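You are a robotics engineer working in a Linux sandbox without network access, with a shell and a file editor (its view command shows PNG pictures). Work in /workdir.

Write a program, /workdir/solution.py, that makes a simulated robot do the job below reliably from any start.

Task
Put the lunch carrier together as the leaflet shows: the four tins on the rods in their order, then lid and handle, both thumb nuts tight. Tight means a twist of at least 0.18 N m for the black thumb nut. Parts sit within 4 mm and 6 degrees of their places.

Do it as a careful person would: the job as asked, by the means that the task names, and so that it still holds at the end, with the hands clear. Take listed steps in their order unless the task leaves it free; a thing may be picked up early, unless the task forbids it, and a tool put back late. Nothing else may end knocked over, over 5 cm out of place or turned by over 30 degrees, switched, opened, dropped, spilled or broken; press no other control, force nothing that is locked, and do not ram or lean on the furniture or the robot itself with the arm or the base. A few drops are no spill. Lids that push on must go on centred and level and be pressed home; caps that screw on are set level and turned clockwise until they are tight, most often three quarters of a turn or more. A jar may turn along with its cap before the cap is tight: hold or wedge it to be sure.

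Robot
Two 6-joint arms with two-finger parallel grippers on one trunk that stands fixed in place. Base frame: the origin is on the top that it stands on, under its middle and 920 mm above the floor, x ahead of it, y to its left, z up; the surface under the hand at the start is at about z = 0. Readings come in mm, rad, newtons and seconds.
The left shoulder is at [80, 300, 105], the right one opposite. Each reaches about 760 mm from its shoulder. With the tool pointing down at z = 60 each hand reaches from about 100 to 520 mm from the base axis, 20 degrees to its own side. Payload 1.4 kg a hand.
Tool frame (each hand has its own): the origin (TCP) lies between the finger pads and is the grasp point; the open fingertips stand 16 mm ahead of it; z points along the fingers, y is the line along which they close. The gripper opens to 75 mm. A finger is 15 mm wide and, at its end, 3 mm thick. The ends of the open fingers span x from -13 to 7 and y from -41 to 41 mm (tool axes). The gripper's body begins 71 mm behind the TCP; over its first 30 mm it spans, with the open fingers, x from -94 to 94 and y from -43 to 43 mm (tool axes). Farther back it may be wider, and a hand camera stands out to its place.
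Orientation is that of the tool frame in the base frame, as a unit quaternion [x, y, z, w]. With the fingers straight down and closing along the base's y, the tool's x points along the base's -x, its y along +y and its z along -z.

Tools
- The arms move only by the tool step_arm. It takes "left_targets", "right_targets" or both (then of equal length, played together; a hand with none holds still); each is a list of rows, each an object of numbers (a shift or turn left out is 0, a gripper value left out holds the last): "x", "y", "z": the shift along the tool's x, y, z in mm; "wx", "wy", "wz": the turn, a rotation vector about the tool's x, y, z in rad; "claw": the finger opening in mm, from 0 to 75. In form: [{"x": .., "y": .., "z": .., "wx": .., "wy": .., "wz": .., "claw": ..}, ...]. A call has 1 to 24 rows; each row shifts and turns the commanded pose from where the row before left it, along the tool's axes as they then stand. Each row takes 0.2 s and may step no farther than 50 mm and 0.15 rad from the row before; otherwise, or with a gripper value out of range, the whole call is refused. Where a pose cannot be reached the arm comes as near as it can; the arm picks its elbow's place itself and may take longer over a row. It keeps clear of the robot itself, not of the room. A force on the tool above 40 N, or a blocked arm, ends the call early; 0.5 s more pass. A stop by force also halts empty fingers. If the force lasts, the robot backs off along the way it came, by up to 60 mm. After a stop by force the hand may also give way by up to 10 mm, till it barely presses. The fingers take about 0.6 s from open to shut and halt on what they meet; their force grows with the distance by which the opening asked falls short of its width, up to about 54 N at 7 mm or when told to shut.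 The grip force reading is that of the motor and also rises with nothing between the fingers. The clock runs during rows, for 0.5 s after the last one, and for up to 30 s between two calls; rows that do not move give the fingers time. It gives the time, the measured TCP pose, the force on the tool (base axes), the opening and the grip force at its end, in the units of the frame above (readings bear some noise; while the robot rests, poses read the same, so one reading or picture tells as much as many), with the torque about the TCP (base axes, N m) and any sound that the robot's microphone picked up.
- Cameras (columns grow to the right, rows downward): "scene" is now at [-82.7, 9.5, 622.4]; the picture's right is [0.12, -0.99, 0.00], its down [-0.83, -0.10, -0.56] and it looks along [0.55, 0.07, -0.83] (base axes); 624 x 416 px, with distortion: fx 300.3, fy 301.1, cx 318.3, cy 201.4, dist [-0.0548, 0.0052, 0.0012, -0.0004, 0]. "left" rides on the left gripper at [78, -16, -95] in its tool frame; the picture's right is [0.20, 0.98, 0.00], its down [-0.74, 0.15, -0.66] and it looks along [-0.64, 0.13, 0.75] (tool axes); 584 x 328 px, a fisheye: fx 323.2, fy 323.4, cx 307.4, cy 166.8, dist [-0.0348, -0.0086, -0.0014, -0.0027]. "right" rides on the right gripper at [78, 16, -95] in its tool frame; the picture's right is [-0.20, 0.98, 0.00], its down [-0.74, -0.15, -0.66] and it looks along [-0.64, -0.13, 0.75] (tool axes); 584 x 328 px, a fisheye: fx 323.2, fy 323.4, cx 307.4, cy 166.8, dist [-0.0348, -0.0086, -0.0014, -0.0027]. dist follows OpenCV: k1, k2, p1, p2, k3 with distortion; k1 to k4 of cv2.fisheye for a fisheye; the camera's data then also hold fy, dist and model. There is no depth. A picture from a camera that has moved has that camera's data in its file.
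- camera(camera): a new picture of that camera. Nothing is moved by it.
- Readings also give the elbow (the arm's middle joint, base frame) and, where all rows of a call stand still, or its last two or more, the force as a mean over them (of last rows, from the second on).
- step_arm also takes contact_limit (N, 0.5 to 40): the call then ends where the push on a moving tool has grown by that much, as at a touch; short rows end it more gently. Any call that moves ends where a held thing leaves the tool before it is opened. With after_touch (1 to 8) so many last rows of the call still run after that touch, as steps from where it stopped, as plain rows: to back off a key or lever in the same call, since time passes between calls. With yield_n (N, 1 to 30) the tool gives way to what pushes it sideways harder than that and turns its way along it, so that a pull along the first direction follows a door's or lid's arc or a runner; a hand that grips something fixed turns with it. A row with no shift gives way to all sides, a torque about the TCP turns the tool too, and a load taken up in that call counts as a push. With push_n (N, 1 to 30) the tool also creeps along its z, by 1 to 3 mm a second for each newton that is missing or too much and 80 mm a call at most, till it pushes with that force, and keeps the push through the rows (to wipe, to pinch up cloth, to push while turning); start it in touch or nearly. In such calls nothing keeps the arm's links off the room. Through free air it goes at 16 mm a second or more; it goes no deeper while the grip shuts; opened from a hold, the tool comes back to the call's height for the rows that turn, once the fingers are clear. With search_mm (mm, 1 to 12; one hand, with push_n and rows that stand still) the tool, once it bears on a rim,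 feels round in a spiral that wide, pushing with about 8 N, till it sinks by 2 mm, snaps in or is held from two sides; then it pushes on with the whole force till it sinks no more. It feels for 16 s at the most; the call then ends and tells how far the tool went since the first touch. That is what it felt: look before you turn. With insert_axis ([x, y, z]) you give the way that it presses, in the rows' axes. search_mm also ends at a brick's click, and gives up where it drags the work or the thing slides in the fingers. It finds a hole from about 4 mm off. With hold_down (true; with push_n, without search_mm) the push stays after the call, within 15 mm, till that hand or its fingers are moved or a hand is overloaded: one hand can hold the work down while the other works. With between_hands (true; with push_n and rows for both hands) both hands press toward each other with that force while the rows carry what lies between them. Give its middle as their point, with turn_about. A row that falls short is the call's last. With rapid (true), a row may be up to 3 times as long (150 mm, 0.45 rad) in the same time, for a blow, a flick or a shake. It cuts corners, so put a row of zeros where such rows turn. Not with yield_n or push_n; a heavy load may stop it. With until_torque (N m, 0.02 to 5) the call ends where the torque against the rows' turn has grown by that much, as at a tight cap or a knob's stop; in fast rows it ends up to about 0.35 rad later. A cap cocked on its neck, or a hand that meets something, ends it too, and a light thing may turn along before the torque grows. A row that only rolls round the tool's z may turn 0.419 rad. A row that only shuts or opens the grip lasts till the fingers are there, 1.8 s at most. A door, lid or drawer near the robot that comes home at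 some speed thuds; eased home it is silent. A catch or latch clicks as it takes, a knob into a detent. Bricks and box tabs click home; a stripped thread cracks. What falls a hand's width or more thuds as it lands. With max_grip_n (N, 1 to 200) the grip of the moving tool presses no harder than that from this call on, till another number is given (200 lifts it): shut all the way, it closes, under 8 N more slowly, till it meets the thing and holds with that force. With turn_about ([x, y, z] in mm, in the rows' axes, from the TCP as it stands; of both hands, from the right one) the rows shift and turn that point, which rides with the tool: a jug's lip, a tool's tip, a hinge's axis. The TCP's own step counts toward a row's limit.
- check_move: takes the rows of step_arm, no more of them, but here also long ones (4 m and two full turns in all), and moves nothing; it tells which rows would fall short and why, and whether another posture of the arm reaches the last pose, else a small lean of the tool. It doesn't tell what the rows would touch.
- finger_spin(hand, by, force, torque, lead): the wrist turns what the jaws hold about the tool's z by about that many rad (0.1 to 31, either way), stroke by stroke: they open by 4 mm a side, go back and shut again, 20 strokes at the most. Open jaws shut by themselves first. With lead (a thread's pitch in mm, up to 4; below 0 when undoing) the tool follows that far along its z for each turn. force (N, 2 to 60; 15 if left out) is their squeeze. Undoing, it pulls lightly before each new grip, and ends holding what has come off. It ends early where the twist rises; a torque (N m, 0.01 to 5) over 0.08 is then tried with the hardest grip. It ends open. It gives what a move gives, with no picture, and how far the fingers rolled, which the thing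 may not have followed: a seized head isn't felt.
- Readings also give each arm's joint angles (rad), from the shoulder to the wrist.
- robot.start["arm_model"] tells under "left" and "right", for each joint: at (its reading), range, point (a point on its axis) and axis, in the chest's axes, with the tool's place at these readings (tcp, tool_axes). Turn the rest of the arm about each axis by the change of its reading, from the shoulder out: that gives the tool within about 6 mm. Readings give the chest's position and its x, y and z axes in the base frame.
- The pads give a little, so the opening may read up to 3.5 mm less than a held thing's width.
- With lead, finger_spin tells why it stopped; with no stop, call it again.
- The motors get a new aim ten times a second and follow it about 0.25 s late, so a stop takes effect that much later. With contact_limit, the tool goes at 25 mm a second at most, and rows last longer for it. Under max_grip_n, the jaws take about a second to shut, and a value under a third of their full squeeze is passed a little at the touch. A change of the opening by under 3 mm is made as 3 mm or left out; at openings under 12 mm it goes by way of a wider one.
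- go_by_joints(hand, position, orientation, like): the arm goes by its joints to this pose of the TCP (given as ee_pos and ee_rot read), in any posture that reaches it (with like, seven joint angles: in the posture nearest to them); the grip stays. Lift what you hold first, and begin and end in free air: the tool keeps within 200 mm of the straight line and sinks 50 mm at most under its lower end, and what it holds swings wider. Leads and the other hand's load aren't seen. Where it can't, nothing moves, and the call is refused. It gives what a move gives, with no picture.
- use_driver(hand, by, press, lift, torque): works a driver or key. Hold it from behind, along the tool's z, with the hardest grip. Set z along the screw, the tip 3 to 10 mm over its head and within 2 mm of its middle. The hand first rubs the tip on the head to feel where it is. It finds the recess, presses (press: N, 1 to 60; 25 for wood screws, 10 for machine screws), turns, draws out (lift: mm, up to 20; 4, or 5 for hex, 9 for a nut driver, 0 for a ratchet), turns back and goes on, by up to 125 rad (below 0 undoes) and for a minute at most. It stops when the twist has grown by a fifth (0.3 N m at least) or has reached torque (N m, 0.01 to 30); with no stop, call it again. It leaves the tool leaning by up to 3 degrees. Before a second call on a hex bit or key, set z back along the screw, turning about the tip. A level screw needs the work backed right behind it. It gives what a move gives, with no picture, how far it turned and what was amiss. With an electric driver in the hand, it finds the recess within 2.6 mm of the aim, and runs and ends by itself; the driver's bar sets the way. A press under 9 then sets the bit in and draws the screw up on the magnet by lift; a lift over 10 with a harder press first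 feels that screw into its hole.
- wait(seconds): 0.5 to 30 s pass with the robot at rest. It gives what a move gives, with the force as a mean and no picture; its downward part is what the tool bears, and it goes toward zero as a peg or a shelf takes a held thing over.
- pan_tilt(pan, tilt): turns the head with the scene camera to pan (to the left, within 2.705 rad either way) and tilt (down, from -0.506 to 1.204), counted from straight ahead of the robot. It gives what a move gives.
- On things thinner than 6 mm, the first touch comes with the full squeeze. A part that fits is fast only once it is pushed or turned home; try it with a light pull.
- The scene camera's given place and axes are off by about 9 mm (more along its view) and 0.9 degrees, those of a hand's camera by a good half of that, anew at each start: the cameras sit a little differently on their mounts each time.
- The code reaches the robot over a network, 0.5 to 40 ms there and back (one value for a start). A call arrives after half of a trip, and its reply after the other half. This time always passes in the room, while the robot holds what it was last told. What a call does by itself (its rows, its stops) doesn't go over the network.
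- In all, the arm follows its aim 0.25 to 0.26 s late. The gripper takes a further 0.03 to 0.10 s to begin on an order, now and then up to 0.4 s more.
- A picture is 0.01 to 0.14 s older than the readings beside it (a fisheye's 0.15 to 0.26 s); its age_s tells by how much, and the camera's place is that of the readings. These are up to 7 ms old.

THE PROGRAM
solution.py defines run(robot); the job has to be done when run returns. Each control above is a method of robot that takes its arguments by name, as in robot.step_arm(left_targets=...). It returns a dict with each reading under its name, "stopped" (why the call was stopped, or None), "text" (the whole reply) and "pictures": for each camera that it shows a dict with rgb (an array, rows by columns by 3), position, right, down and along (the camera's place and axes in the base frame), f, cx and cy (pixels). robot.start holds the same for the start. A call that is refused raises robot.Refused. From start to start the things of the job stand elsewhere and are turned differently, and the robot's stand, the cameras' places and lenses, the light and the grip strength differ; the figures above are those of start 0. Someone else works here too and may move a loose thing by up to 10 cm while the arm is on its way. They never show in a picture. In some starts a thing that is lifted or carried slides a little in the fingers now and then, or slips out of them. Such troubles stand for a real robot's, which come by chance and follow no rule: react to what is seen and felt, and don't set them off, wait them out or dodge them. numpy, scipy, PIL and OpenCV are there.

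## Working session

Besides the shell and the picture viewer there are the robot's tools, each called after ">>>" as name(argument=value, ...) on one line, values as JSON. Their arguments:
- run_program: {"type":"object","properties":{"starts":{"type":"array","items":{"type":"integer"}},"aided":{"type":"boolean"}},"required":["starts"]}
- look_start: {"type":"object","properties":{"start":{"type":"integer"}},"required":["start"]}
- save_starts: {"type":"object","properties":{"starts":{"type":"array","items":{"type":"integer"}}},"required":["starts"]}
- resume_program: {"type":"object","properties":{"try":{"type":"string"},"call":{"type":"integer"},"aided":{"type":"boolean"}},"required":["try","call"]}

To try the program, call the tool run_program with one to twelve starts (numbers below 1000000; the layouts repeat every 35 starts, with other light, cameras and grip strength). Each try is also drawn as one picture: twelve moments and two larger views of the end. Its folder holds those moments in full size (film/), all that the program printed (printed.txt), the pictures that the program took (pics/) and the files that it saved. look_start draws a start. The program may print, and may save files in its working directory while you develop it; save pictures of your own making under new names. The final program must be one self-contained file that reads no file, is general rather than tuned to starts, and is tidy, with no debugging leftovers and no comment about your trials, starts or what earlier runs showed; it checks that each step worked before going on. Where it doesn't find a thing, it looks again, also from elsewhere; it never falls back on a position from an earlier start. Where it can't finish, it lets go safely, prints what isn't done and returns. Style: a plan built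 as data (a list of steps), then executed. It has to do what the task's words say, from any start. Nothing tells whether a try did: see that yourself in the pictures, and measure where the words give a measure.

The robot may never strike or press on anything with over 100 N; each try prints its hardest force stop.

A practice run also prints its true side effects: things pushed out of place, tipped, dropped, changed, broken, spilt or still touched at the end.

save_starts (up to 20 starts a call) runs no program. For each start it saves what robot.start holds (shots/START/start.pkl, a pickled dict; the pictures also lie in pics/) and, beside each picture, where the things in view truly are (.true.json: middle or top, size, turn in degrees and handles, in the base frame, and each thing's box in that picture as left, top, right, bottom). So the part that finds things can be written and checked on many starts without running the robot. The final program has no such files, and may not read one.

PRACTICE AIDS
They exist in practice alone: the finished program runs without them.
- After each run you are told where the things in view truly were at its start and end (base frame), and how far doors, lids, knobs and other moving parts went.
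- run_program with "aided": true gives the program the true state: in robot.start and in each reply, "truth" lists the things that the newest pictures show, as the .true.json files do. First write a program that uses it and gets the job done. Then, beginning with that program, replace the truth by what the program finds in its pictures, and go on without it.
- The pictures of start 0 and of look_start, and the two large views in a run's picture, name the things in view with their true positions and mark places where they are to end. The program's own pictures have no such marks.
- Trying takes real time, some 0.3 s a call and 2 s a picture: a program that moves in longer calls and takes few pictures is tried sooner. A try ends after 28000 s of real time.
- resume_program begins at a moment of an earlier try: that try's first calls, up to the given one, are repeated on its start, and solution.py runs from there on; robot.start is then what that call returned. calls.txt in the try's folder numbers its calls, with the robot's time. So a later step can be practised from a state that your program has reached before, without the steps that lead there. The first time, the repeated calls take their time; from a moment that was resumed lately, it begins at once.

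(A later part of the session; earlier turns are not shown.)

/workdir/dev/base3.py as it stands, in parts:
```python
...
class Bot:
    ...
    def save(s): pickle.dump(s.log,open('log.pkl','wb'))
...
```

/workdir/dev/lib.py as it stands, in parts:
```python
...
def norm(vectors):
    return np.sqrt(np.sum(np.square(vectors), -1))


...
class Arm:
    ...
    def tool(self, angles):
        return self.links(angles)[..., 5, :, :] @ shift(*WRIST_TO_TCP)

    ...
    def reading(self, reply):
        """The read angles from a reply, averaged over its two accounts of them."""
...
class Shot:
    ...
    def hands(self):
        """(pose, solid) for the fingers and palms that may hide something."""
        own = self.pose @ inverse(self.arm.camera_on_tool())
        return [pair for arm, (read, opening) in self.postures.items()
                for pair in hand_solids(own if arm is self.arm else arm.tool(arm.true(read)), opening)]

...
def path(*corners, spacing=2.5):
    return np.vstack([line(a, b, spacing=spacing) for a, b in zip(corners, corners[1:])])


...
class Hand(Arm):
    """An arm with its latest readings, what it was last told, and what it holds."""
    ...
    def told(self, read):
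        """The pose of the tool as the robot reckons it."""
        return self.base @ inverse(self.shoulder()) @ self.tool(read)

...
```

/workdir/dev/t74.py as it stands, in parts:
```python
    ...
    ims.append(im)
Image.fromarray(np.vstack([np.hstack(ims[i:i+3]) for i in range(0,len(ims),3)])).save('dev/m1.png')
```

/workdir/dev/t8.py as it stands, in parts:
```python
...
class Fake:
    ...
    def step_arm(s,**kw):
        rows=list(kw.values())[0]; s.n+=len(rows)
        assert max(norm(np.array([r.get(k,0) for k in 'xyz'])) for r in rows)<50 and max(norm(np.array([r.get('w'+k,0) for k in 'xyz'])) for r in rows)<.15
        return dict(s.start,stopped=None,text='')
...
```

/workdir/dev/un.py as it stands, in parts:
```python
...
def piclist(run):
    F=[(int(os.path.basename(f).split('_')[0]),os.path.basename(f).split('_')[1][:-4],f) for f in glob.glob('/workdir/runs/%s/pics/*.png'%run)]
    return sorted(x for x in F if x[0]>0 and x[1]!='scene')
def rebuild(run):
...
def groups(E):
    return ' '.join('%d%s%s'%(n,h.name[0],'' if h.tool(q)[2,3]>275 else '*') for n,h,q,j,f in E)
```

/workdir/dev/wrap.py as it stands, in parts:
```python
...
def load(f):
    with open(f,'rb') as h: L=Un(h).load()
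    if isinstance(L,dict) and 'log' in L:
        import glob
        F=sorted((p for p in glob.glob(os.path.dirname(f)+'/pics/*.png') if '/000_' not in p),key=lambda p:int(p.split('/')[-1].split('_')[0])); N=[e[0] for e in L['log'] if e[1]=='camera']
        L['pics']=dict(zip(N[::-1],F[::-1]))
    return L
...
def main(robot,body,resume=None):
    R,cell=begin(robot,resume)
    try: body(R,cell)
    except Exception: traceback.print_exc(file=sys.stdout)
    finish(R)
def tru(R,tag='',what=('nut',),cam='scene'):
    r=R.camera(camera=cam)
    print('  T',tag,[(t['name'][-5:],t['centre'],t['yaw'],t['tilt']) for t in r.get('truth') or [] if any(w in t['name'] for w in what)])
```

>>> run_program(starts=[568,600,614,639,655,691,703,734,768,779,820])

```text
start 568: the program ran to its end; ended at 2940 s after 1402 calls; force stops 0; side effects: none; picture: runs/034_start568/film.png
truly, at the start (base frame, mm): lunch carrier frame middle [358.0, 240.0, 111.0], turned 143.0 degrees; blue bean tin middle [410.0, 611.0, 30.0], turned -109.0 degrees; white rice tin middle [230.0, -121.0, 30.0], turned -92.0 degrees; red stew tin middle [207.0, 685.0, 30.0], turned -112.0 degrees; green salad tin middle [264.0, 526.0, 30.0], turned -110.0 degrees; lunch carrier lid middle [410.0, -118.0, 20.0], turned -86.0 degrees; carrying handle middle [392.0, 47.0, 36.0], turned 1.0 degrees; black thumb nut middle [252.0, 57.0, 13.0], turned 91.0 degrees; black thumb nut middle [203.0, -2.0, 13.0], turned 91.0 degrees; carrier parts tray middle [329.0, -59.0, 7.0], turned -89.0 degrees; leaflet middle [651.0, -118.0, 133.0], turned -97.0 degrees; food tin tray middle [286.0, 587.0, 7.0], turned -110.0 degrees; red tape gun middle [244.0, -701.0, 29.0], turned 10.0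 degrees
truly, at the end (base frame, mm): lunch carrier frame middle [357.0, 251.0, 111.0], turned 79.0 degrees; blue bean tin middle [358.0, 250.0, 32.0], turned 79.0 degrees; white rice tin middle [358.0, 250.0, 79.0], turned -101.0 degrees; red stew tin middle [358.0, 250.0, 126.0], turned 79.0 degrees; green salad tin middle [357.0, 251.0, 173.0], turned 79.0 degrees; lunch carrier lid middle [357.0, 252.0, 209.0], turned 79.0 degrees; carrying handle middle [358.0, 250.0, 239.0], turned 78.0 degrees; black thumb nut middle [373.0, 329.0, 222.0], turned -18.0 degrees; black thumb nut middle [341.0, 173.0, 222.0], turned 84.0 degrees; food tin tray middle [286.0, 587.0, 7.0], turned -110.0 degrees; red tape gun middle [244.0, -701.0, 29.0], turned 10.0 degrees
truly, parts that move: brown carton left wall turns from 90 (shut) to 0 (open) degrees: 2 at the start, 2 to 2 on the way, 2 at the end; brown carton left top flap turns from 90 (shut) to 0 (open) degrees: 0 at the start, 0 to 0 on the way, 0 at the end; brown carton left bottom flap turns from 90 (shut) to 0 (open) degrees: 0 at the start, 0 to 0 on the way, 0 at the end; brown carton front top flap turns from 90 (shut) to 0 (open) degrees: 0 at the start, 0 to 0 on the way, 0 at the end
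Done: find the parts
Done: stand the frame within reach of both hands
Could not put the blue tin on the rods: the blue tin is not where it was
Done: put the blue tin on the rods
Done: put the white tin on the rods
Done: put the red tin on the rods
Done: put the green tin on the rods
Done: put the lid on the rods
Done: put the handle on the rods
Done: start the left nut
Done: start the right nut
Done: tighten both nuts
Done: take the hands clear

start 600: the program ran to its end; ended at 2807 s after 1316 calls; force stops 0; side effects: none; picture: runs/034_start600/film.png
truly, at the start (base frame, mm): lunch carrier frame middle [355.0, 94.0, 111.0], turned -6.0 degrees; blue bean tin middle [500.0, 483.0, 30.0], turned -84.0 degrees; white rice tin middle [271.0, -277.0, 30.0], turned -102.0 degrees; red stew tin middle [284.0, 464.0, 30.0], turned -87.0 degrees; green salad tin middle [403.0, 344.0, 30.0], turned -85.0 degrees; lunch carrier lid middle [448.0, -306.0, 20.0], turned -96.0 degrees; carrying handle middle [460.0, -141.0, 36.0], turned -9.0 degrees; black thumb nut middle [324.0, -105.0, 13.0], turned 81.0 degrees; black thumb nut middle [265.0, -154.0, 13.0], turned 81.0 degrees; carrier parts tray middle [379.0, -234.0, 7.0], turned -99.0 degrees; food tin tray middle [398.0, 409.0, 7.0], turned -85.0 degrees; leaflet middle [780.0, -171.0, 133.0], turned -92.0 degrees
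truly, at the end (base frame, mm): lunch carrier frame middle [337.0, 108.0, 111.0], turned 66.0 degrees; blue bean tin middle [339.0, 108.0, 32.0], turned -114.0 degrees; white rice tin middle [338.0, 108.0, 79.0], turned -114.0 degrees; red stew tin middle [337.0, 108.0, 126.0], turned -114.0 degrees; green salad tin middle [336.0, 109.0, 173.0], turned -114.0 degrees; lunch carrier lid middle [337.0, 108.0, 209.0], turned -114.0 degrees; carrying handle middle [337.0, 108.0, 239.0], turned 66.0 degrees; black thumb nut middle [370.0, 181.0, 222.0], turned -57.0 degrees; black thumb nut middle [305.0, 35.0, 222.0], turned -128.0 degrees; food tin tray middle [398.0, 409.0, 7.0], turned -85.0 degrees; carrier parts tray middle [379.0, -234.0, 7.0], turned -99.0 degrees
Done: find the parts
Done: stand the frame within reach of both hands
Done: put the blue tin on the rods
Done: put the white tin on the rods
Done: put the red tin on the rods
Done: put the green tin on the rods
Could not put the lid on the rods: the lid and the rods are not where they should be
Done: put the lid on the rods
Could not put the handle on the rods: the handle doesn't sit in its place
Done: put the handle on the rods
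Done: start the left nut
Done: start the right nut
Done: tighten both nuts
Done: take the hands clear

start 614: the program ran to its end; ended at 2553 s after 1229 calls; force stops 0; side effects: none; picture: runs/034_start614/film.png
truly, at the start (base frame, mm): lunch carrier frame middle [288.0, 255.0, 111.0], turned 180.0 degrees; blue bean tin middle [426.0, 614.0, 30.0], turned -103.0 degrees; white rice tin middle [264.0, -139.0, 30.0], turned -93.0 degrees; red stew tin middle [216.0, 666.0, 30.0], turned -106.0 degrees; green salad tin middle [290.0, 514.0, 30.0], turned -104.0 degrees; lunch carrier lid middle [444.0, -139.0, 20.0], turned -87.0 degrees; carrying handle middle [429.0, 26.0, 36.0], turned 0.0 degrees; black thumb nut middle [290.0, 39.0, 13.0], turned 90.0 degrees; black thumb nut middle [239.0, -18.0, 13.0], turned 90.0 degrees; carrier parts tray middle [364.0, -79.0, 7.0], turned -90.0 degrees; food tin tray middle [305.0, 577.0, 7.0], turned -104.0 degrees; leaflet middle [693.0, -1.0, 133.0], turned -87.0 degrees; red tape gun middle [244.0, -701.0, 29.0], turned 10.0 degrees
truly, at the end (base frame, mm): lunch carrier frame middle [331.0, 203.0, 111.0], turned 93.0 degrees; blue bean tin middle [332.0, 203.0, 32.0], turned -87.0 degrees; white rice tin middle [331.0, 202.0, 79.0], turned -88.0 degrees; red stew tin middle [331.0, 203.0, 126.0], turned 92.0 degrees; green salad tin middle [331.0, 203.0, 173.0], turned 92.0 degrees; lunch carrier lid middle [330.0, 203.0, 209.0], turned -88.0 degrees; carrying handle middle [332.0, 202.0, 239.0], turned -88.0 degrees; black thumb nut middle [327.0, 283.0, 222.0], turned -51.0 degrees; black thumb nut middle [335.0, 123.0, 222.0], turned -89.0 degrees; food tin tray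 middle [305.0, 577.0, 7.0], turned -104.0 degrees; red tape gun middle [244.0, -701.0, 29.0], turned 10.0 degrees
truly, parts that move: brown carton left wall turns from 90 (shut) to 0 (open) degrees: 2 at the start, 2 to 2 on the way, 2 at the end; brown carton left top flap turns from 90 (shut) to 0 (open) degrees: 0 at the start, 0 to 0 on the way, 0 at the end; brown carton left bottom flap turns from 90 (shut) to 0 (open) degrees: 0 at the start, 0 to 0 on the way, 0 at the end; brown carton front top flap turns from 90 (shut) to 0 (open) degrees: 0 at the start, 0 to 0 on the way, 0 at the end
Done: find the parts
Done: stand the frame within reach of both hands
Done: put the blue tin on the rods
Could not put the white tin on the rods: the left arm stopped on its way: stopped in row 7 (left hand): the held thing left the tool; the commanded pose is now the measured one
While putting back: the fingers don't hold the white tin
Done: put the white tin on the rods
Done: put the red tin on the rods
Done: put the green tin on the rods
Done: put the lid on the rods
Done: put the handle on the rods
Done: start the left nut
Done: start the right nut
Done: tighten both nuts
Done: take the hands clear

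start 639: the program ran to its end; ended at 2307 s after 1105 calls; force stops 0; side effects: none; picture: runs/034_start639/film.png
truly, at the start (base frame, mm): lunch carrier frame middle [395.0, 152.0, 111.0], turned -110.0 degrees; blue bean tin middle [463.0, 508.0, 30.0], turned -88.0 degrees; white rice tin middle [263.0, -211.0, 30.0], turned -95.0 degrees; red stew tin middle [247.0, 507.0, 30.0], turned -92.0 degrees; green salad tin middle [356.0, 378.0, 30.0], turned -90.0 degrees; lunch carrier lid middle [443.0, -217.0, 20.0], turned -89.0 degrees; carrying handle middle [434.0, -52.0, 36.0], turned -2.0 degrees; black thumb nut middle [294.0, -34.0, 13.0], turned 88.0 degrees; black thumb nut middle [242.0, -90.0, 13.0], turned 88.0 degrees; carrier parts tray middle [365.0, -154.0, 7.0], turned -92.0 degrees; food tin tray middle [355.0, 443.0, 7.0], turned -90.0 degrees; leaflet middle [688.0, -169.0, 133.0], turned -87.0 degrees
truly, at the end (base frame, mm): lunch carrier frame middle [354.0, 168.0, 111.0], turned -105.0 degrees; blue bean tin middle [355.0, 167.0, 32.0], turned -104.0 degrees; white rice tin middle [353.0, 168.0, 79.0], turned -105.0 degrees; red stew tin middle [354.0, 167.0, 126.0], turned 75.0 degrees; green salad tin middle [354.0, 168.0, 173.0], turned -105.0 degrees; lunch carrier lid middle [354.0, 169.0, 209.0], turned 76.0 degrees; carrying handle middle [356.0, 167.0, 239.0], turned 75.0 degrees; black thumb nut middle [375.0, 245.0, 222.0], turned -77.0 degrees; black thumb nut middle [334.0, 91.0, 222.0], turned -70.0 degrees; food tin tray middle [355.0, 443.0, 7.0], turned -90.0 degrees; red tape gun middle [294.0, -801.0, 29.0], turned 10.0 degrees
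Done: find the parts
Done: stand the frame within reach of both hands
Done: put the blue tin on the rods
Done: put the white tin on the rods
Done: put the red tin on the rods
Done: put the green tin on the rods
Done: put the lid on the rods
Done: put the handle on the rods
Done: start the left nut
Done: start the right nut
Done: tighten both nuts
Done: take the hands clear

start 655: the program ran to its end; ended at 2532 s after 1169 calls; force stops 0; side effects: none; picture: runs/034_start655/film.png
truly, at the start (base frame, mm): lunch carrier frame middle [415.0, 161.0, 111.0], turned -159.0 degrees; blue bean tin middle [489.0, 519.0, 30.0], turned -105.0 degrees; white rice tin middle [298.0, -248.0, 30.0], turned -92.0 degrees; red stew tin middle [282.0, 581.0, 30.0], turned -109.0 degrees; green salad tin middle [348.0, 426.0, 30.0], turned -107.0 degrees; lunch carrier lid middle [478.0, -245.0, 20.0], turned -86.0 degrees; carrying handle middle [461.0, -81.0, 36.0], turned 1.0 degrees; black thumb nut middle [321.0, -70.0, 13.0], turned 91.0 degrees; black thumb nut middle [271.0, -128.0, 13.0], turned 91.0 degrees; carrier parts tray middle [397.0, -187.0, 7.0], turned -89.0 degrees; food tin tray middle [367.0, 488.0, 7.0], turned -107.0 degrees; leaflet middle [771.0, -60.0, 133.0], turned -92.0 degrees
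truly, at the end (base frame, mm): lunch carrier frame middle [357.0, 157.0, 111.0], turned -79.0 degrees; blue bean tin middle [357.0, 157.0, 32.0], turned 100.0 degrees; white rice tin middle [357.0, 156.0, 79.0], turned -79.0 degrees; red stew tin middle [356.0, 157.0, 126.0], turned 101.0 degrees; green salad tin middle [356.0, 158.0, 173.0], turned -79.0 degrees; lunch carrier lid middle [356.0, 158.0, 209.0], turned 101.0 degrees; carrying handle middle [358.0, 157.0, 239.0], turned 100.0 degrees; black thumb nut middle [342.0, 236.0, 222.0], turned -21.0 degrees; black thumb nut middle [371.0, 78.0, 222.0], turned -58.0 degrees; food tin tray middle [367.0, 488.0, 7.0], turned -107.0 degrees; red tape gun middle [294.0, -801.0, 29.0], turned 10.0 degrees; carrier parts tray middle [397.0, -187.0, 7.0], turned -89.0 degrees
Done: find the parts
Done: stand the frame within reach of both hands
Could not put the blue tin on the rods: no clear way for the left arm
Done: put the blue tin on the rods
Done: put the white tin on the rods
Done: put the red tin on the rods
Done: put the green tin on the rods
Done: put the lid on the rods
Done: put the handle on the rods
Done: start the left nut
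Done: start the right nut
Done: tighten both nuts
Done: take the hands clear

start 691: the program ran to its end; ended at 2253 s after 1048 calls; force stops 0; side effects: lc nut0 on the floor; picture: runs/034_start691/film.png
truly, at the start (base frame, mm): lunch carrier frame middle [343.0, 71.0, 111.0], turned -76.0 degrees; blue bean tin middle [470.0, 493.0, 30.0], turned -83.0 degrees; white rice tin middle [291.0, -288.0, 30.0], turned -97.0 degrees; red stew tin middle [255.0, 471.0, 30.0], turned -86.0 degrees; green salad tin middle [376.0, 353.0, 30.0], turned -84.0 degrees; lunch carrier lid middle [470.0, -300.0, 20.0], turned -91.0 degrees; carrying handle middle [467.0, -135.0, 36.0], turned -4.0 degrees; black thumb nut middle [328.0, -112.0, 13.0], turned 86.0 degrees; black thumb nut middle [274.0, -166.0, 13.0], turned 86.0 degrees; carrier parts tray middle [395.0, -235.0, 7.0], turned -94.0 degrees; food tin tray middle [369.0, 417.0, 7.0], turned -84.0 degrees; leaflet middle [711.0, -253.0, 133.0], turned -89.0 degrees
truly, at the end (base frame, mm): lunch carrier frame middle [341.0, 69.0, 111.0], turned -79.0 degrees; blue bean tin middle [342.0, 69.0, 32.0], turned -78.0 degrees; white rice tin middle [341.0, 70.0, 79.0], turned -80.0 degrees; red stew tin middle [342.0, 69.0, 126.0], turned 102.0 degrees; green salad tin middle [342.0, 69.0, 173.0], turned -79.0 degrees; lunch carrier lid middle [341.0, 70.0, 210.0], turned -79.0 degrees; carrying handle middle [342.0, 69.0, 240.0], turned 101.0 degrees; black thumb nut middle [326.0, 148.0, 228.0], turned 107.0 degrees; food tin tray middle [369.0, 417.0, 7.0], turned -84.0 degrees; carrier parts tray middle [395.0, -235.0, 7.0], turned -94.0 degrees
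Done: find the parts
Done: stand the frame within reach of both hands
Done: put the blue tin on the rods
Done: put the white tin on the rods
Done: put the red tin on the rods
Done: put the green tin on the rods
Done: put the lid on the rods
Done: put the handle on the rods
Could not start the left nut: the first nut is not where it was
Done: start the left nut
Done: start the right nut
Could not tighten both nuts: a hand has missed its nut
Could not tighten both nuts: a hand has missed its nut
Could not tighten both nuts: a hand has missed its nut
Could not tighten both nuts: a hand has missed its nut
Could not tighten both nuts: a hand has missed its nut
Could not tighten both nuts: a hand has missed its nut
Done: let go and take the hands clear
Not done: tighten both nuts; take the hands clear

start 703: the program ran to its end; ended at 2743 s after 1258 calls; force stops 0; side effects: none; picture: runs/034_start703/film.png
truly, at the start (base frame, mm): lunch carrier frame middle [400.0, 87.0, 111.0], turned -151.0 degrees; blue bean tin middle [486.0, 464.0, 30.0], turned -100.0 degrees; white rice tin middle [312.0, -276.0, 30.0], turned -93.0 degrees; red stew tin middle [274.0, 504.0, 30.0], turned -103.0 degrees; green salad tin middle [355.0, 356.0, 30.0], turned -101.0 degrees; lunch carrier lid middle [492.0, -277.0, 20.0], turned -87.0 degrees; carrying handle middle [478.0, -112.0, 36.0], turned 0.0 degrees; black thumb nut middle [338.0, -98.0, 13.0], turned 90.0 degrees; black thumb nut middle [288.0, -156.0, 13.0], turned 90.0 degrees; carrier parts tray middle [412.0, -217.0, 7.0], turned -90.0 degrees; food tin tray middle [367.0, 420.0, 7.0], turned -101.0 degrees; leaflet middle [736.0, -169.0, 133.0], turned -85.0 degrees
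truly, at the end (base frame, mm): lunch carrier frame middle [357.0, 94.0, 111.0], turned -106.0 degrees; blue bean tin middle [357.0, 93.0, 32.0], turned -105.0 degrees; white rice tin middle [358.0, 92.0, 79.0], turned -106.0 degrees; red stew tin middle [357.0, 93.0, 126.0], turned 74.0 degrees; green salad tin middle [357.0, 94.0, 173.0], turned -106.0 degrees; lunch carrier lid middle [357.0, 94.0, 209.0], turned -105.0 degrees; carrying handle middle [358.0, 93.0, 239.0], turned 74.0 degrees; black thumb nut middle [378.0, 171.0, 222.0], turned -87.0 degrees; black thumb nut middle [335.0, 17.0, 222.0], turned -93.0 degrees; food tin tray middle [367.0, 420.0, 7.0], turned -101.0 degrees
Done: find the parts
Done: stand the frame within reach of both hands
Done: put the blue tin on the rods
Done: put the white tin on the rods
Done: put the red tin on the rods
Could not put the green tin on the rods: the right arm stopped on its way: out of reach
Done: put the green tin on the rods
Done: put the lid on the rods
Could not put the handle on the rods: the handle doesn't sit in its place
Done: put the handle on the rods
Done: start the left nut
Done: start the right nut
Done: tighten both nuts
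Done: take the hands clear

start 734: the program ran to its end; ended at 2562 s after 1247 calls; force stops 0; side effects: none; picture: runs/034_start734/film.png
truly, at the start (base frame, mm): lunch carrier frame middle [354.0, 215.0, 111.0], turned 90.0 degrees; blue bean tin middle [491.0, 623.0, 30.0], turned -74.0 degrees; white rice tin middle [229.0, -141.0, 30.0], turned -104.0 degrees; red stew tin middle [282.0, 570.0, 30.0], turned -78.0 degrees; green salad tin middle [418.0, 471.0, 30.0], turned -76.0 degrees; lunch carrier lid middle [406.0, -176.0, 20.0], turned -98.0 degrees; carrying handle middle [424.0, -12.0, 36.0], turned -11.0 degrees; black thumb nut middle [289.0, 29.0, 13.0], turned 79.0 degrees; black thumb nut middle [229.0, -18.0, 13.0], turned 79.0 degrees; carrier parts tray middle [339.0, -102.0, 7.0], turned -101.0 degrees; food tin tray middle [402.0, 534.0, 7.0], turned -76.0 degrees; leaflet middle [744.0, 15.0, 133.0], turned -95.0 degrees
truly, at the end (base frame, mm): lunch carrier frame middle [350.0, 207.0, 111.0], turned 83.0 degrees; blue bean tin middle [350.0, 207.0, 32.0], turned -96.0 degrees; white rice tin middle [350.0, 206.0, 79.0], turned -96.0 degrees; red stew tin middle [350.0, 207.0, 126.0], turned -97.0 degrees; green salad tin middle [349.0, 208.0, 173.0], turned -97.0 degrees; lunch carrier lid middle [349.0, 209.0, 209.0], turned -97.0 degrees; carrying handle middle [350.0, 208.0, 239.0], turned -97.0 degrees; black thumb nut middle [359.0, 287.0, 222.0], turned -54.0 degrees; black thumb nut middle [341.0, 128.0, 222.0], turned -121.0 degrees; food tin tray middle [402.0, 534.0, 7.0], turned -76.0 degrees; red tape gun middle [294.0, -751.0, 29.0], turned 10.0 degrees
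truly, parts that move: brown carton left top flap turns from 90 (shut) to 0 (open) degrees: 0 at the start, 0 to 0 on the way, 0 at the end; brown carton left wall turns from 90 (shut) to 0 (open) degrees: 2 at the start, 2 to 2 on the way, 2 at the end
Done: find the parts
Done: stand the frame within reach of both hands
Done: put the blue tin on the rods
Done: put the white tin on the rods
Done: put the red tin on the rods
Done: put the green tin on the rods
Done: put the lid on the rods
Done: put the handle on the rods
Done: start the left nut
Done: start the right nut
Could not tighten both nuts: the left arm stopped on its way: out of reach
Done: tighten both nuts
Done: take the hands clear

start 768: the program ran to its end; ended at 3047 s after 1438 calls; force stops 0; side effects: none; picture: runs/034_start768/film.png
truly, at the start (base frame, mm): lunch carrier frame middle [391.0, 105.0, 111.0], turned -27.0 degrees; blue bean tin middle [456.0, 498.0, 30.0], turned -92.0 degrees; white rice tin middle [248.0, -254.0, 30.0], turned -91.0 degrees; red stew tin middle [240.0, 508.0, 30.0], turned -95.0 degrees; green salad tin middle [341.0, 373.0, 30.0], turned -93.0 degrees; lunch carrier lid middle [428.0, -248.0, 20.0], turned -85.0 degrees; carrying handle middle [407.0, -83.0, 36.0], turned 2.0 degrees; black thumb nut middle [267.0, -75.0, 13.0], turned 92.0 degrees; black thumb nut middle [219.0, -135.0, 13.0], turned 92.0 degrees; carrier parts tray middle [346.0, -191.0, 7.0], turned -88.0 degrees; food tin tray middle [345.0, 438.0, 7.0], turned -93.0 degrees; leaflet middle [709.0, -167.0, 133.0], turned -90.0 degrees
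truly, at the end (base frame, mm): lunch carrier frame middle [326.0, 117.0, 111.0], turned -90.0 degrees; blue bean tin middle [328.0, 117.0, 32.0], turned -90.0 degrees; white rice tin middle [327.0, 116.0, 79.0], turned -90.0 degrees; red stew tin middle [326.0, 116.0, 126.0], turned 90.0 degrees; green salad tin middle [327.0, 116.0, 173.0], turned -90.0 degrees; lunch carrier lid middle [327.0, 117.0, 209.0], turned -90.0 degrees; carrying handle middle [327.0, 118.0, 239.0], turned -90.0 degrees; black thumb nut middle [327.0, 197.0, 222.0], turned -103.0 degrees; black thumb nut middle [326.0, 37.0, 222.0], turned -56.0 degrees; food tin tray middle [345.0, 438.0, 7.0], turned -93.0 degrees; carrier parts tray middle [346.0, -191.0, 7.0], turned -88.0 degrees
Done: find the parts
Done: stand the frame within reach of both hands
Done: put the blue tin on the rods
Could not put the white tin on the rods: the white tin is not where it was
Could not put the white tin on the rods: the fingers don't hold the white tin
Done: put the white tin on the rods
Done: put the red tin on the rods
Could not put the green tin on the rods: the fingers don't hold the green tin
Done: put the green tin on the rods
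Done: put the lid on the rods
Could not put the handle on the rods: the left arm stopped on its way: out of reach
Done: put the handle on the rods
Done: start the left nut
Done: start the right nut
Could not tighten both nuts: a hand has missed its nut
Done: tighten both nuts
Done: take the hands clear

start 779: the program ran to its end; ended at 2196 s after 1004 calls; force stops 0; side effects: none; picture: runs/034_start779/film.png
truly, at the start (base frame, mm): lunch carrier frame middle [395.0, 152.0, 111.0], turned -110.0 degrees; blue bean tin middle [463.0, 508.0, 30.0], turned -88.0 degrees; white rice tin middle [263.0, -211.0, 30.0], turned -95.0 degrees; red stew tin middle [247.0, 507.0, 30.0], turned -92.0 degrees; green salad tin middle [356.0, 378.0, 30.0], turned -90.0 degrees; lunch carrier lid middle [443.0, -217.0, 20.0], turned -89.0 degrees; carrying handle middle [434.0, -52.0, 36.0], turned -2.0 degrees; black thumb nut middle [294.0, -34.0, 13.0], turned 88.0 degrees; black thumb nut middle [242.0, -90.0, 13.0], turned 88.0 degrees; food tin tray middle [355.0, 443.0, 7.0], turned -90.0 degrees; carrier parts tray middle [365.0, -154.0, 7.0], turned -92.0 degrees; leaflet middle [688.0, -169.0, 133.0], turned -87.0 degrees
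truly, at the end (base frame, mm): lunch carrier frame middle [365.0, 147.0, 111.0], turned -93.0 degrees; blue bean tin middle [366.0, 146.0, 32.0], turned -92.0 degrees; white rice tin middle [366.0, 146.0, 79.0], turned -93.0 degrees; red stew tin middle [367.0, 146.0, 126.0], turned 87.0 degrees; green salad tin middle [367.0, 146.0, 173.0], turned -93.0 degrees; lunch carrier lid middle [366.0, 146.0, 209.0], turned 87.0 degrees; carrying handle middle [367.0, 146.0, 239.0], turned -93.0 degrees; black thumb nut middle [369.0, 227.0, 222.0], turned 24.0 degrees; black thumb nut middle [361.0, 67.0, 222.0], turned 1.0 degrees; food tin tray middle [355.0, 443.0, 7.0], turned -90.0 degrees; red tape gun middle [294.0, -801.0, 29.0], turned 10.0 degrees
Done: find the parts
Done: stand the frame within reach of both hands
Done: put the blue tin on the rods
Done: put the white tin on the rods
Done: put the red tin on the rods
Done: put the green tin on the rods
Done: put the lid on the rods
Done: put the handle on the rods
Done: start the left nut
Done: start the right nut
Done: tighten both nuts
Done: take the hands clear

start 820: the program ran to its end; ended at 2777 s after 1297 calls; force stops 0; side effects: none; picture: runs/034_start820/film.png
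truly, at the start (base frame, mm): lunch carrier frame middle [346.0, 119.0, 111.0], turned 8.0 degrees; blue bean tin middle [461.0, 477.0, 30.0], turned -95.0 degrees; white rice tin middle [241.0, -256.0, 30.0], turned -109.0 degrees; red stew tin middle [247.0, 503.0, 30.0], turned -99.0 degrees; green salad tin middle [339.0, 361.0, 30.0], turned -97.0 degrees; lunch carrier lid middle [414.0, -308.0, 20.0], turned -104.0 degrees; carrying handle middle [447.0, -145.0, 36.0], turned -17.0 degrees; black thumb nut middle [316.0, -93.0, 13.0], turned 73.0 degrees; black thumb nut middle [252.0, -134.0, 13.0], turned 73.0 degrees; carrier parts tray middle [354.0, -227.0, 7.0], turned -107.0 degrees; food tin tray middle [346.0, 425.0, 7.0], turned -97.0 degrees; leaflet middle [697.0, -137.0, 133.0], turned -91.0 degrees
truly, at the end (base frame, mm): lunch carrier frame middle [338.0, 129.0, 111.0], turned 79.0 degrees; blue bean tin middle [339.0, 129.0, 32.0], turned -101.0 degrees; white rice tin middle [339.0, 128.0, 79.0], turned -101.0 degrees; red stew tin middle [338.0, 129.0, 126.0], turned 79.0 degrees; green salad tin middle [338.0, 130.0, 173.0], turned -101.0 degrees; lunch carrier lid middle [337.0, 130.0, 209.0], turned 79.0 degrees; carrying handle middle [339.0, 129.0, 239.0], turned 79.0 degrees; black thumb nut middle [322.0, 51.0, 222.0], turned -2.0 degrees; black thumb nut middle [353.0, 208.0, 222.0], turned -17.0 degrees; food tin tray middle [346.0, 425.0, 7.0], turned -97.0 degrees; carrier parts tray middle [354.0, -227.0, 7.0], turned -107.0 degrees
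Done: find the parts
Done: stand the frame within reach of both hands
Done: put the blue tin on the rods
Done: put the white tin on the rods
Done: put the red tin on the rods
Done: put the green tin on the rods
Done: put the lid on the rods
Done: put the handle on the rods
Could not start the left nut: the second nut is not where it was
Done: start the left nut
Done: start the right nut
Done: tighten both nuts
Done: take the hands clear
```

```bash
cd /workdir; export OMP_NUM_THREADS=1; python3 - <<'E'
import sys; sys.path.insert(0,'dev')
from un import *
cell,E=rebuild('034_start691')
print(groups([e for e in E if e[0]>560 and e[0]<900]))
E
ls runs/034_start691/film; grep -c . runs/034_start691/calls.txt
```

```text
573r* 576r* 585l 587l 590l* 591r* 593l* 596l 598l 599r* 618r* 621r* 625l* 630l* 634r* 635l* 648l 650l 652l 654l 656l 658l 660l 663l 665l 668l 671l 673l 675l 677l 680r 682r 684r 686r 688r 690r 692r 695r 697r 700r 702r 704r 706r 708r 713r* 716r* 722l* 725l* 729r* 730l* 741l 743l 745l 747l 749l 752l 754l 757l 759l 762l 764l 766l 768l 770l 773r 775r 777r 779r 781r 783r 785r 788r 790r 794r 796r 798r 800r 802r 806r* 809r* 813l* 816l* 823r* 824l* 836l 839l 841l 843l 845l 847l 849l 852l 854l 857l 859l 861l 863l 865l 868r 870r 872r 874r 876r 878r 880r 884r 886r 889r 891r 893r 895r 897r
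00_0s.png
01_59s.png
02_120s.png
03_209s.png
04_333s.png
05_528s.png
06_814s.png
07_1060s.png
08_1310s.png
09_1536s.png
10_1896s.png
11_2253s.png
1048
```

View /workdir/runs/034_start691/film.png

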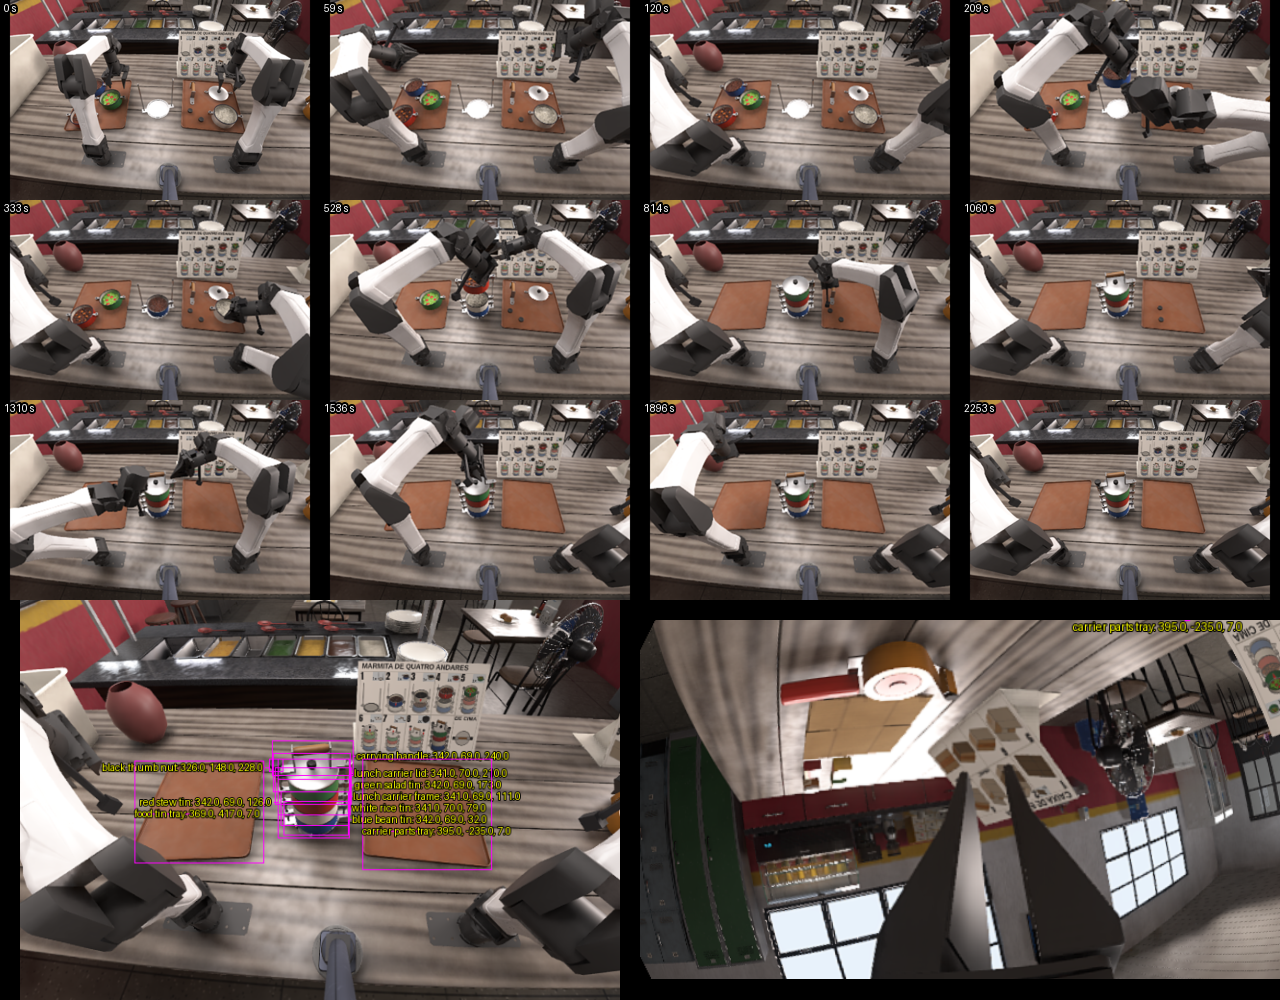

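```bash
cd /workdir; export OMP_NUM_THREADS=1; python3 - <<'E'
import sys; sys.path.insert(0,'dev')
from un import *
F=[x for x in piclist('034_start691') if 585<=x[0]<=635]
ims=[]
for n,c,f in F:
    im=np.array(Image.open(f).convert('RGB'))[:, 92:520].copy(); cv2.putText(im,'%d %s'%(n,c),(4,16),0,.6,(255,255,0),2); ims.append(im)
while len(ims)%4: ims.append(ims[0]*0)
Image.fromarray(np.vstack([np.hstack(ims[i:i+4]) for i in range(0,len(ims),4)])).save('dev/m1.png')
print([(n,c) for n,c,f in F])
E
awk '$2>1270 && $2<1420' runs/034_start691/calls.txt | awk '{printf "%s:%s:%s ",$1,$2,substr($4,1,1)}'
```

```text
[(585, 'left'), (587, 'left'), (590, 'left'), (591, 'right'), (593, 'left'), (596, 'left'), (598, 'left'), (599, 'right'), (618, 'right'), (621, 'right'), (625, 'left'), (630, 'left'), (634, 'right'), (635, 'left')]
560:1275.1:s 561:1276.2:s 562:1281.7:s 563:1282.4:s 564:1282.4:c 565:1284.6:s 566:1285.5:s 567:1285.6:c 568:1288.2:s 569:1289.1:s 570:1294.1:s 571:1294.1:c 572:1296.7:s 573:1297.6:s 574:1298.6:s 575:1299.5:s 576:1299.5:c 577:1302.1:s 578:1303.0:s 579:1306.6:s 580:1306.6:c 581:1307.2:c 582:1308.6:s 583:1309.3:s 584:1310.4:s 585:1312.8:s 586:1317.9:s 587:1318.7:s 588:1319.8:s 589:1321.5:s 590:1327.0:s 591:1329.7:s 592:1333.9:s 593:1333.9:c 594:1338.1:s 595:1338.1:c 596:1341.7:s 597:1341.7:c 598:1344.7:s 599:1344.7:c 600:1347.3:s 601:1347.3:c 602:1351.7:s 603:1351.7:c 604:1354.1:s 605:1354.1:c 606:1359.9:s 607:1363.0:s 608:1363.0:c 609:1367.9:s 610:1367.9:c 611:1373.3:s 612:1375.9:s 613:1375.9:c 614:1379.9:s 615:1379.9:c 616:1382.9:s 617:1382.9:c 618:1385.3:s 619:1385.3:c 620:1389.5:s 621:1389.5:c 622:1393.1:s 623:1397.2:s 624:1397.3:c 625:1401.5:s 626:1401.5:c 627:1405.1:s 628:1405.1:c 629:1408.1:s 630:1408.1:c 631:1410.5:s 632:1410.5:c 633:1414.5:s 634:1414.5:c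 635:1416.9:s 636:1417.0:c 
```

View /workdir/dev/m1.png

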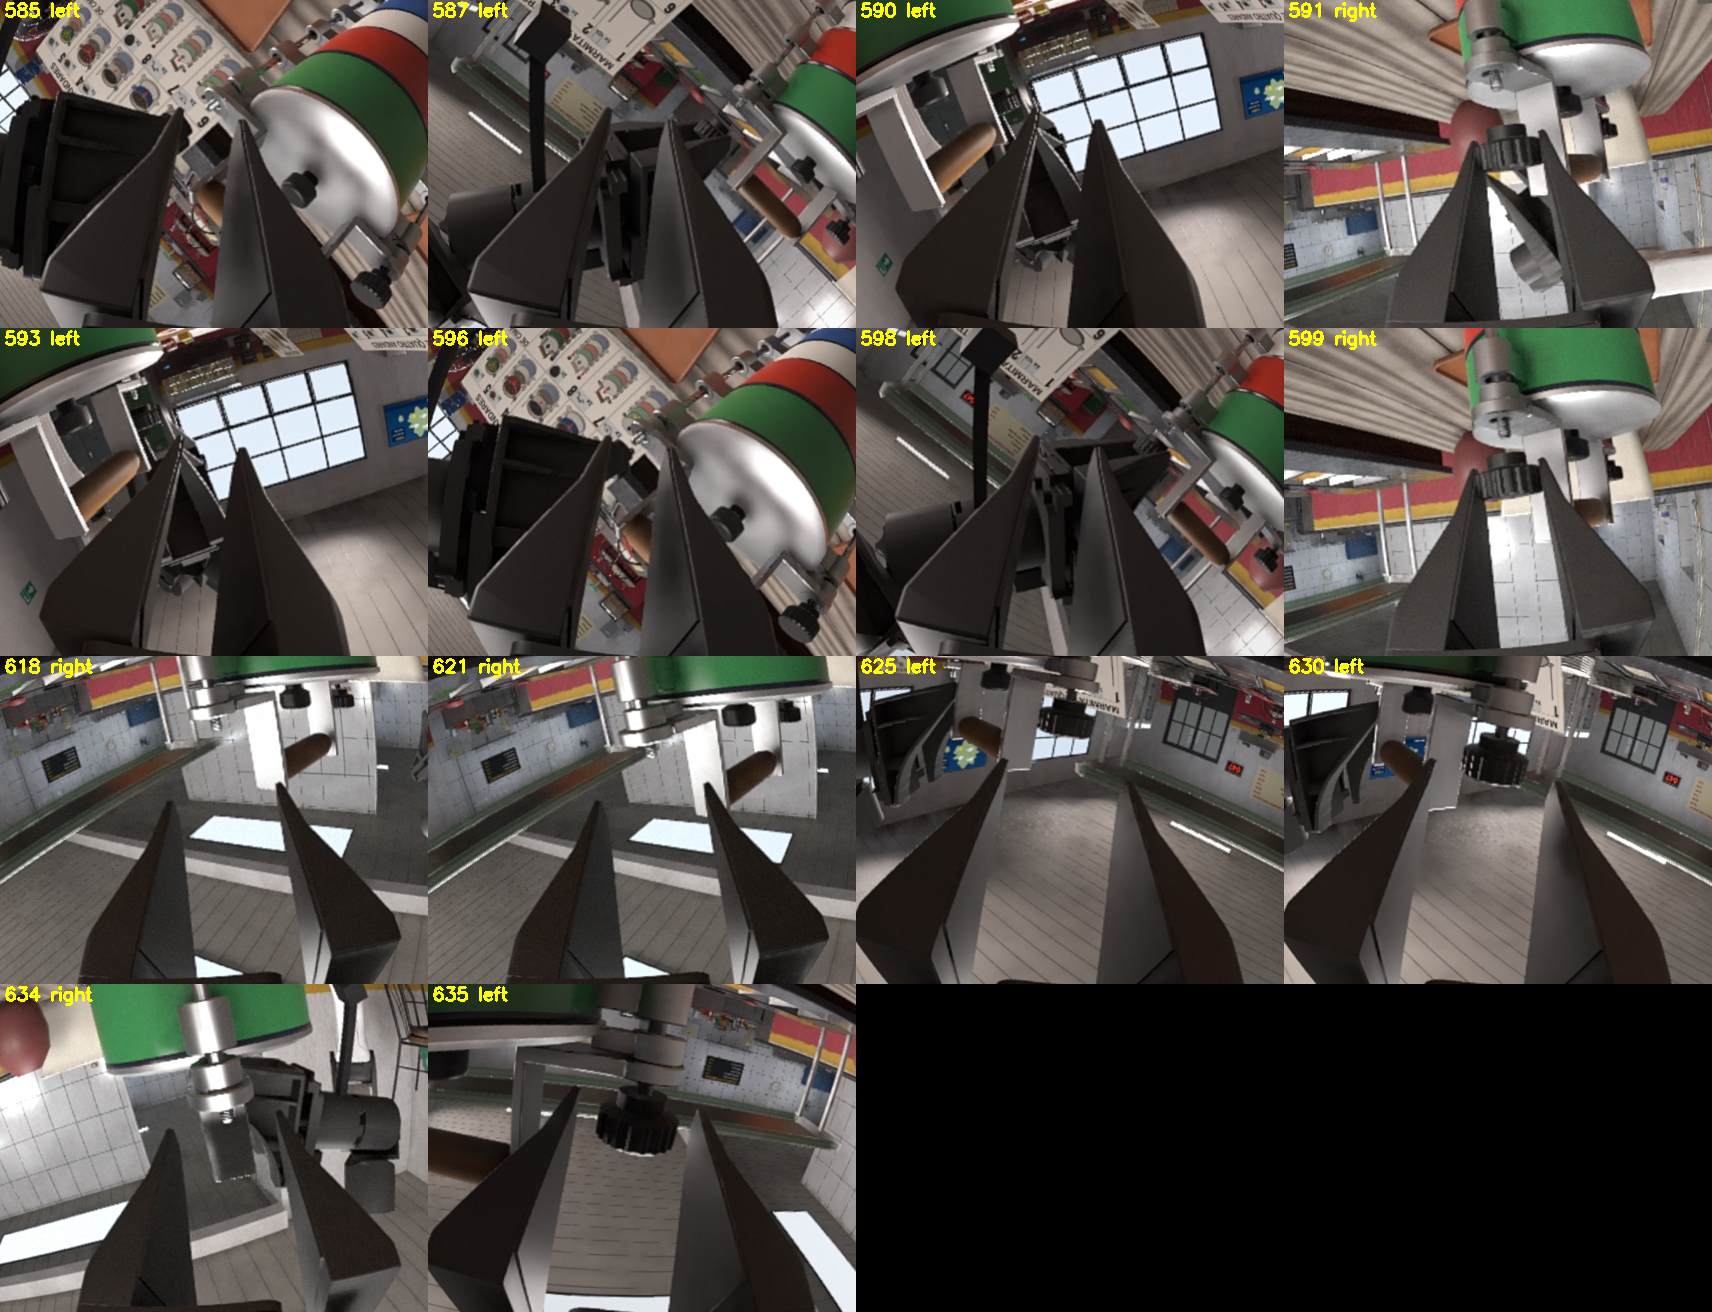

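```bash
cd /workdir; export OMP_NUM_THREADS=1; awk '$1>=543 && $1<=564' runs/034_start691/calls.txt | awk '{printf "%s:%.1f:%s ",$1,$2-p,substr($4,1,1); p=$2}'; echo; cat > dev/t78.py <<'E'
# lift tests of nuts in logged runs
from wrap import *
import glob
for f in sorted(glob.glob('runs/0[23]*/log.pkl')):
    if f<'runs/023': continue
    try: L=load(f)['log']
    except Exception as e: continue
    S=[e for e in L if e[1]=='step_arm' and e[4]]
    class D: start=S[0][3]
    H={n:Hand(n,S[0][3]) for n in('left','right')}; out=[]
    for i,(a,b) in enumerate(zip(S,S[1:])):
        for n,h in H.items():
            if n+'_targets' in b[2] and b[4][n][4] and 'nut' in b[4][n][4]:
                w0,w1,m0,m1=[h.tool(q)[:3,3] for q in (h.reading(a[3]),h.reading(b[3]),a[4][n][1],b[4][n][1])]
                d=m1-w0
                if w0[2]>215 and 7<d[2]<10 and norm(d[:2])<1:
                    nx=S[i+2][4][n][1] if i+2<len(S) else None
                    back=nx is not None and abs((h.tool(nx)[:3,3]-w1)[2]+1.5)<.5
                    out.append('%s%d%s r%.2f dF%.0f F%.0f p%.1f'%(n[0],b[0],'*' if back else '',(w1-w0)[2]/d[2],b[3][n+'_force'][2]-a[3][n+'_force'][2],b[3][n+'_force'][2],(w0-m0)[2]))
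    if out: print(f[5:-8],' | '.join(out))
E
python3 dev/t78.py
```

```text
543:1230.6:c 544:3.9:s 545:0.1:c 546:0.0:c 547:2.3:s 548:1.0:s 549:1.5:s 550:5.4:s 551:5.3:s 552:1.8:s 553:4.1:s 554:1.0:s 555:1.3:s 556:1.9:s 557:2.2:s 558:6.4:s 559:0.9:s 560:5.4:s 561:1.1:s 562:5.5:s 563:0.7:s 564:0.0:c 
024_start0 l807 r0.92 dF-13 F-5 p4.7 | l808* r0.99 dF0 F-5 p-0.7 | l823* r0.24 dF-24 F-20 p1.8 | r867 r1.28 dF-2 F-7 p3.2 | r868 r1.23 dF-1 F-8 p2.2 | r895* r0.26 dF12 F4 p1.8
024_start17 l1084* r0.26 dF-26 F-18 p3.2 | r1124* r0.25 dF-10 F-18 p0.7
024_start19 l1120* r0.21 dF-20 F-18 p3.4 | r1157* r0.22 dF-6 F-14 p1.8
024_start20 l1027* r0.16 dF-12 F-14 p2.4 | l1069* r0.17 dF-19 F-12 p1.7
024_start26 l584* r0.15 dF-15 F-17 p1.9 | r636* r0.21 dF-9 F-14 p2.4
024_start31 l503* r0.21 dF-18 F-18 p2.0 | r614* r0.22 dF-8 F-17 p1.7
024_start6 l865* r0.25 dF-16 F-16 p2.4 | r904* r0.23 dF-13 F-15 p1.9
025_start1 l547* r0.23 dF-19 F-16 p2.2 | r586 r0.54 dF-7 F-1 p3.7 | r587 r1.06 dF-5 F-6 p-3.6 | r608 r0.91 dF7 F2 p3.4 | r609 r1.12 dF-10 F-7 p-0.7 | r631 r1.30 dF2 F-5 p3.5
025_start10 l965* r0.20 dF-20 F-17 p2.3 | r1007 r1.19 dF-1 F-6 p5.1 | r1008 r1.17 dF2 F-5 p1.5 | r1023 r0.97 dF4 F-1 p5.5 | r1024 r1.04 dF-2 F-3 p-0.2 | r1037* r0.21 dF-8 F-14 p1.8
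025_start12 l733* r0.24 dF-20 F-15 p2.2 | r778* r0.16 dF-9 F-14 p2.1
025_start27 l720* r0.23 dF-13 F-11 p1.0 | r763* r0.23 dF-14 F-16 p2.7
025_start33 l804* r0.17 dF-14 F-16 p2.3 | r851* r0.26 dF-6 F-13 p1.8
025_start55 l1018* r0.22 dF-8 F-8 p2.1 | l1061* r0.19 dF-13 F-7 p1.8
025_start8 l781 r0.98 dF-9 F-5 p-0.3 | l895* r0.22 dF-19 F-16 p2.3 | l939* r0.13 dF-22 F-15 p1.0
027_start1 r588* r0.18 dF-21 F-14 p1.0
028_start15 l842* r0.21 dF-14 F-14 p1.7 | r881* r0.27 dF-10 F-16 p0.6
028_start16 l538* r0.22 dF-17 F-18 p2.0 | r580* r0.21 dF-4 F-11 p1.8
028_start21 l704* r0.22 dF-20 F-19 p2.0 | r745* r0.15 dF-19 F-13 p2.2
028_start25 l746* r0.23 dF-19 F-18 p2.2 | r794 r0.90 dF7 F4 p6.2 | r795 r1.54 dF-3 F1 p-0.8 | r813 r0.93 dF-4 F-6 p4.5 | r814* r0.94 dF0 F-6 p-0.6 | r827* r0.24 dF-8 F-13 p3.0
028_start28 l779* r0.19 dF-17 F-18 p1.9 | r821* r0.18 dF-11 F-13 p1.8
028_start30 l755* r0.21 dF-21 F-13 p1.9 | r801* r0.24 dF-4 F-4 p1.5
028_start32 r739* r0.21 dF-16 F-18 p2.6 | r784* r0.19 dF-18 F-12 p2.0
028_start34 l560* r0.21 dF-20 F-16 p2.4 | r602* r0.21 dF-5 F-8 p2.1
028_start90 l1094* r0.15 dF-12 F-14 p1.5 | l1136* r0.17 dF-19 F-13 p2.1
031_start113 l788* r0.22 dF-8 F-3 p2.8 | l833 r0.97 dF2 F-1 p4.5 | l834 r1.02 dF-3 F-4 p-0.3 | l850 r0.76 dF-11 F-4 p4.1 | l851 r0.81 dF-1 F-5 p-1.9 | l869 r1.00 dF-10 F-5 p4.8 | l870 r0.97 dF0 F-4 p-0.0 | l888 r0.83 dF-12 F-5 p4.6 | l889 r0.91 dF-1 F-6 p-1.4 | l905* r0.14 dF-13 F-12 p2.5
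031_start125 l774* r0.18 dF-19 F-17 p2.2 | r828* r0.28 dF-12 F-15 p2.3
031_start19 l681* r0.19 dF-14 F-18 p1.9 | r722* r0.18 dF-8 F-13 p1.4
031_start198 l503* r0.24 dF-2 F-4 p1.2 | r547* r0.16 dF-16 F-15 p1.1
```

```bash
cd /workdir; export OMP_NUM_THREADS=1; cat > dev/res691.py <<'E'
from nutexp import *
def body(R,cell):
    h=cell.hands[1]
    def show(tag,r):
        print(tag,{k[6:]:r[k] for k in r if k.startswith('right_') and 'elbow' not in k},r.get('stopped'))
        tru(R,tag,('nut','handle'),'right')
    show('start',R.start); tru(R,'scene',('nut','handle')); tru(R,'left',('nut','handle'),'left')
    show('wait',R.wait(seconds=1))
    for k in range(4):
        T=h.told(h.now); d=T[:3,:3].T@[0,0,2.]
        show('up%d'%k,R.step_arm(right_targets=[dict(x=d[0],y=d[1],z=d[2])]*2+[dict(x=0.)]*2))
E
cat > solution.py <<'E'
import sys; sys.path.insert(0,'/workdir/dev')
from res691 import *
def run(robot): main(robot,body)
E
cat runs/034_start691/pics/599_right.json
```

```text
{"position": [323.5, -123.1, 258.9], "right": [-0.9417, 0.3302, 0.0659], "down": [0.0753, 0.0161, 0.997], "along": [0.3281, 0.9438, -0.04], "f": 323.2, "cx": 307.4, "cy": 166.8, "fy": 323.4, "dist": [-0.0348, -0.0086, -0.0014, -0.0027], "model": "fisheye", "age_s": 0.203}
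```

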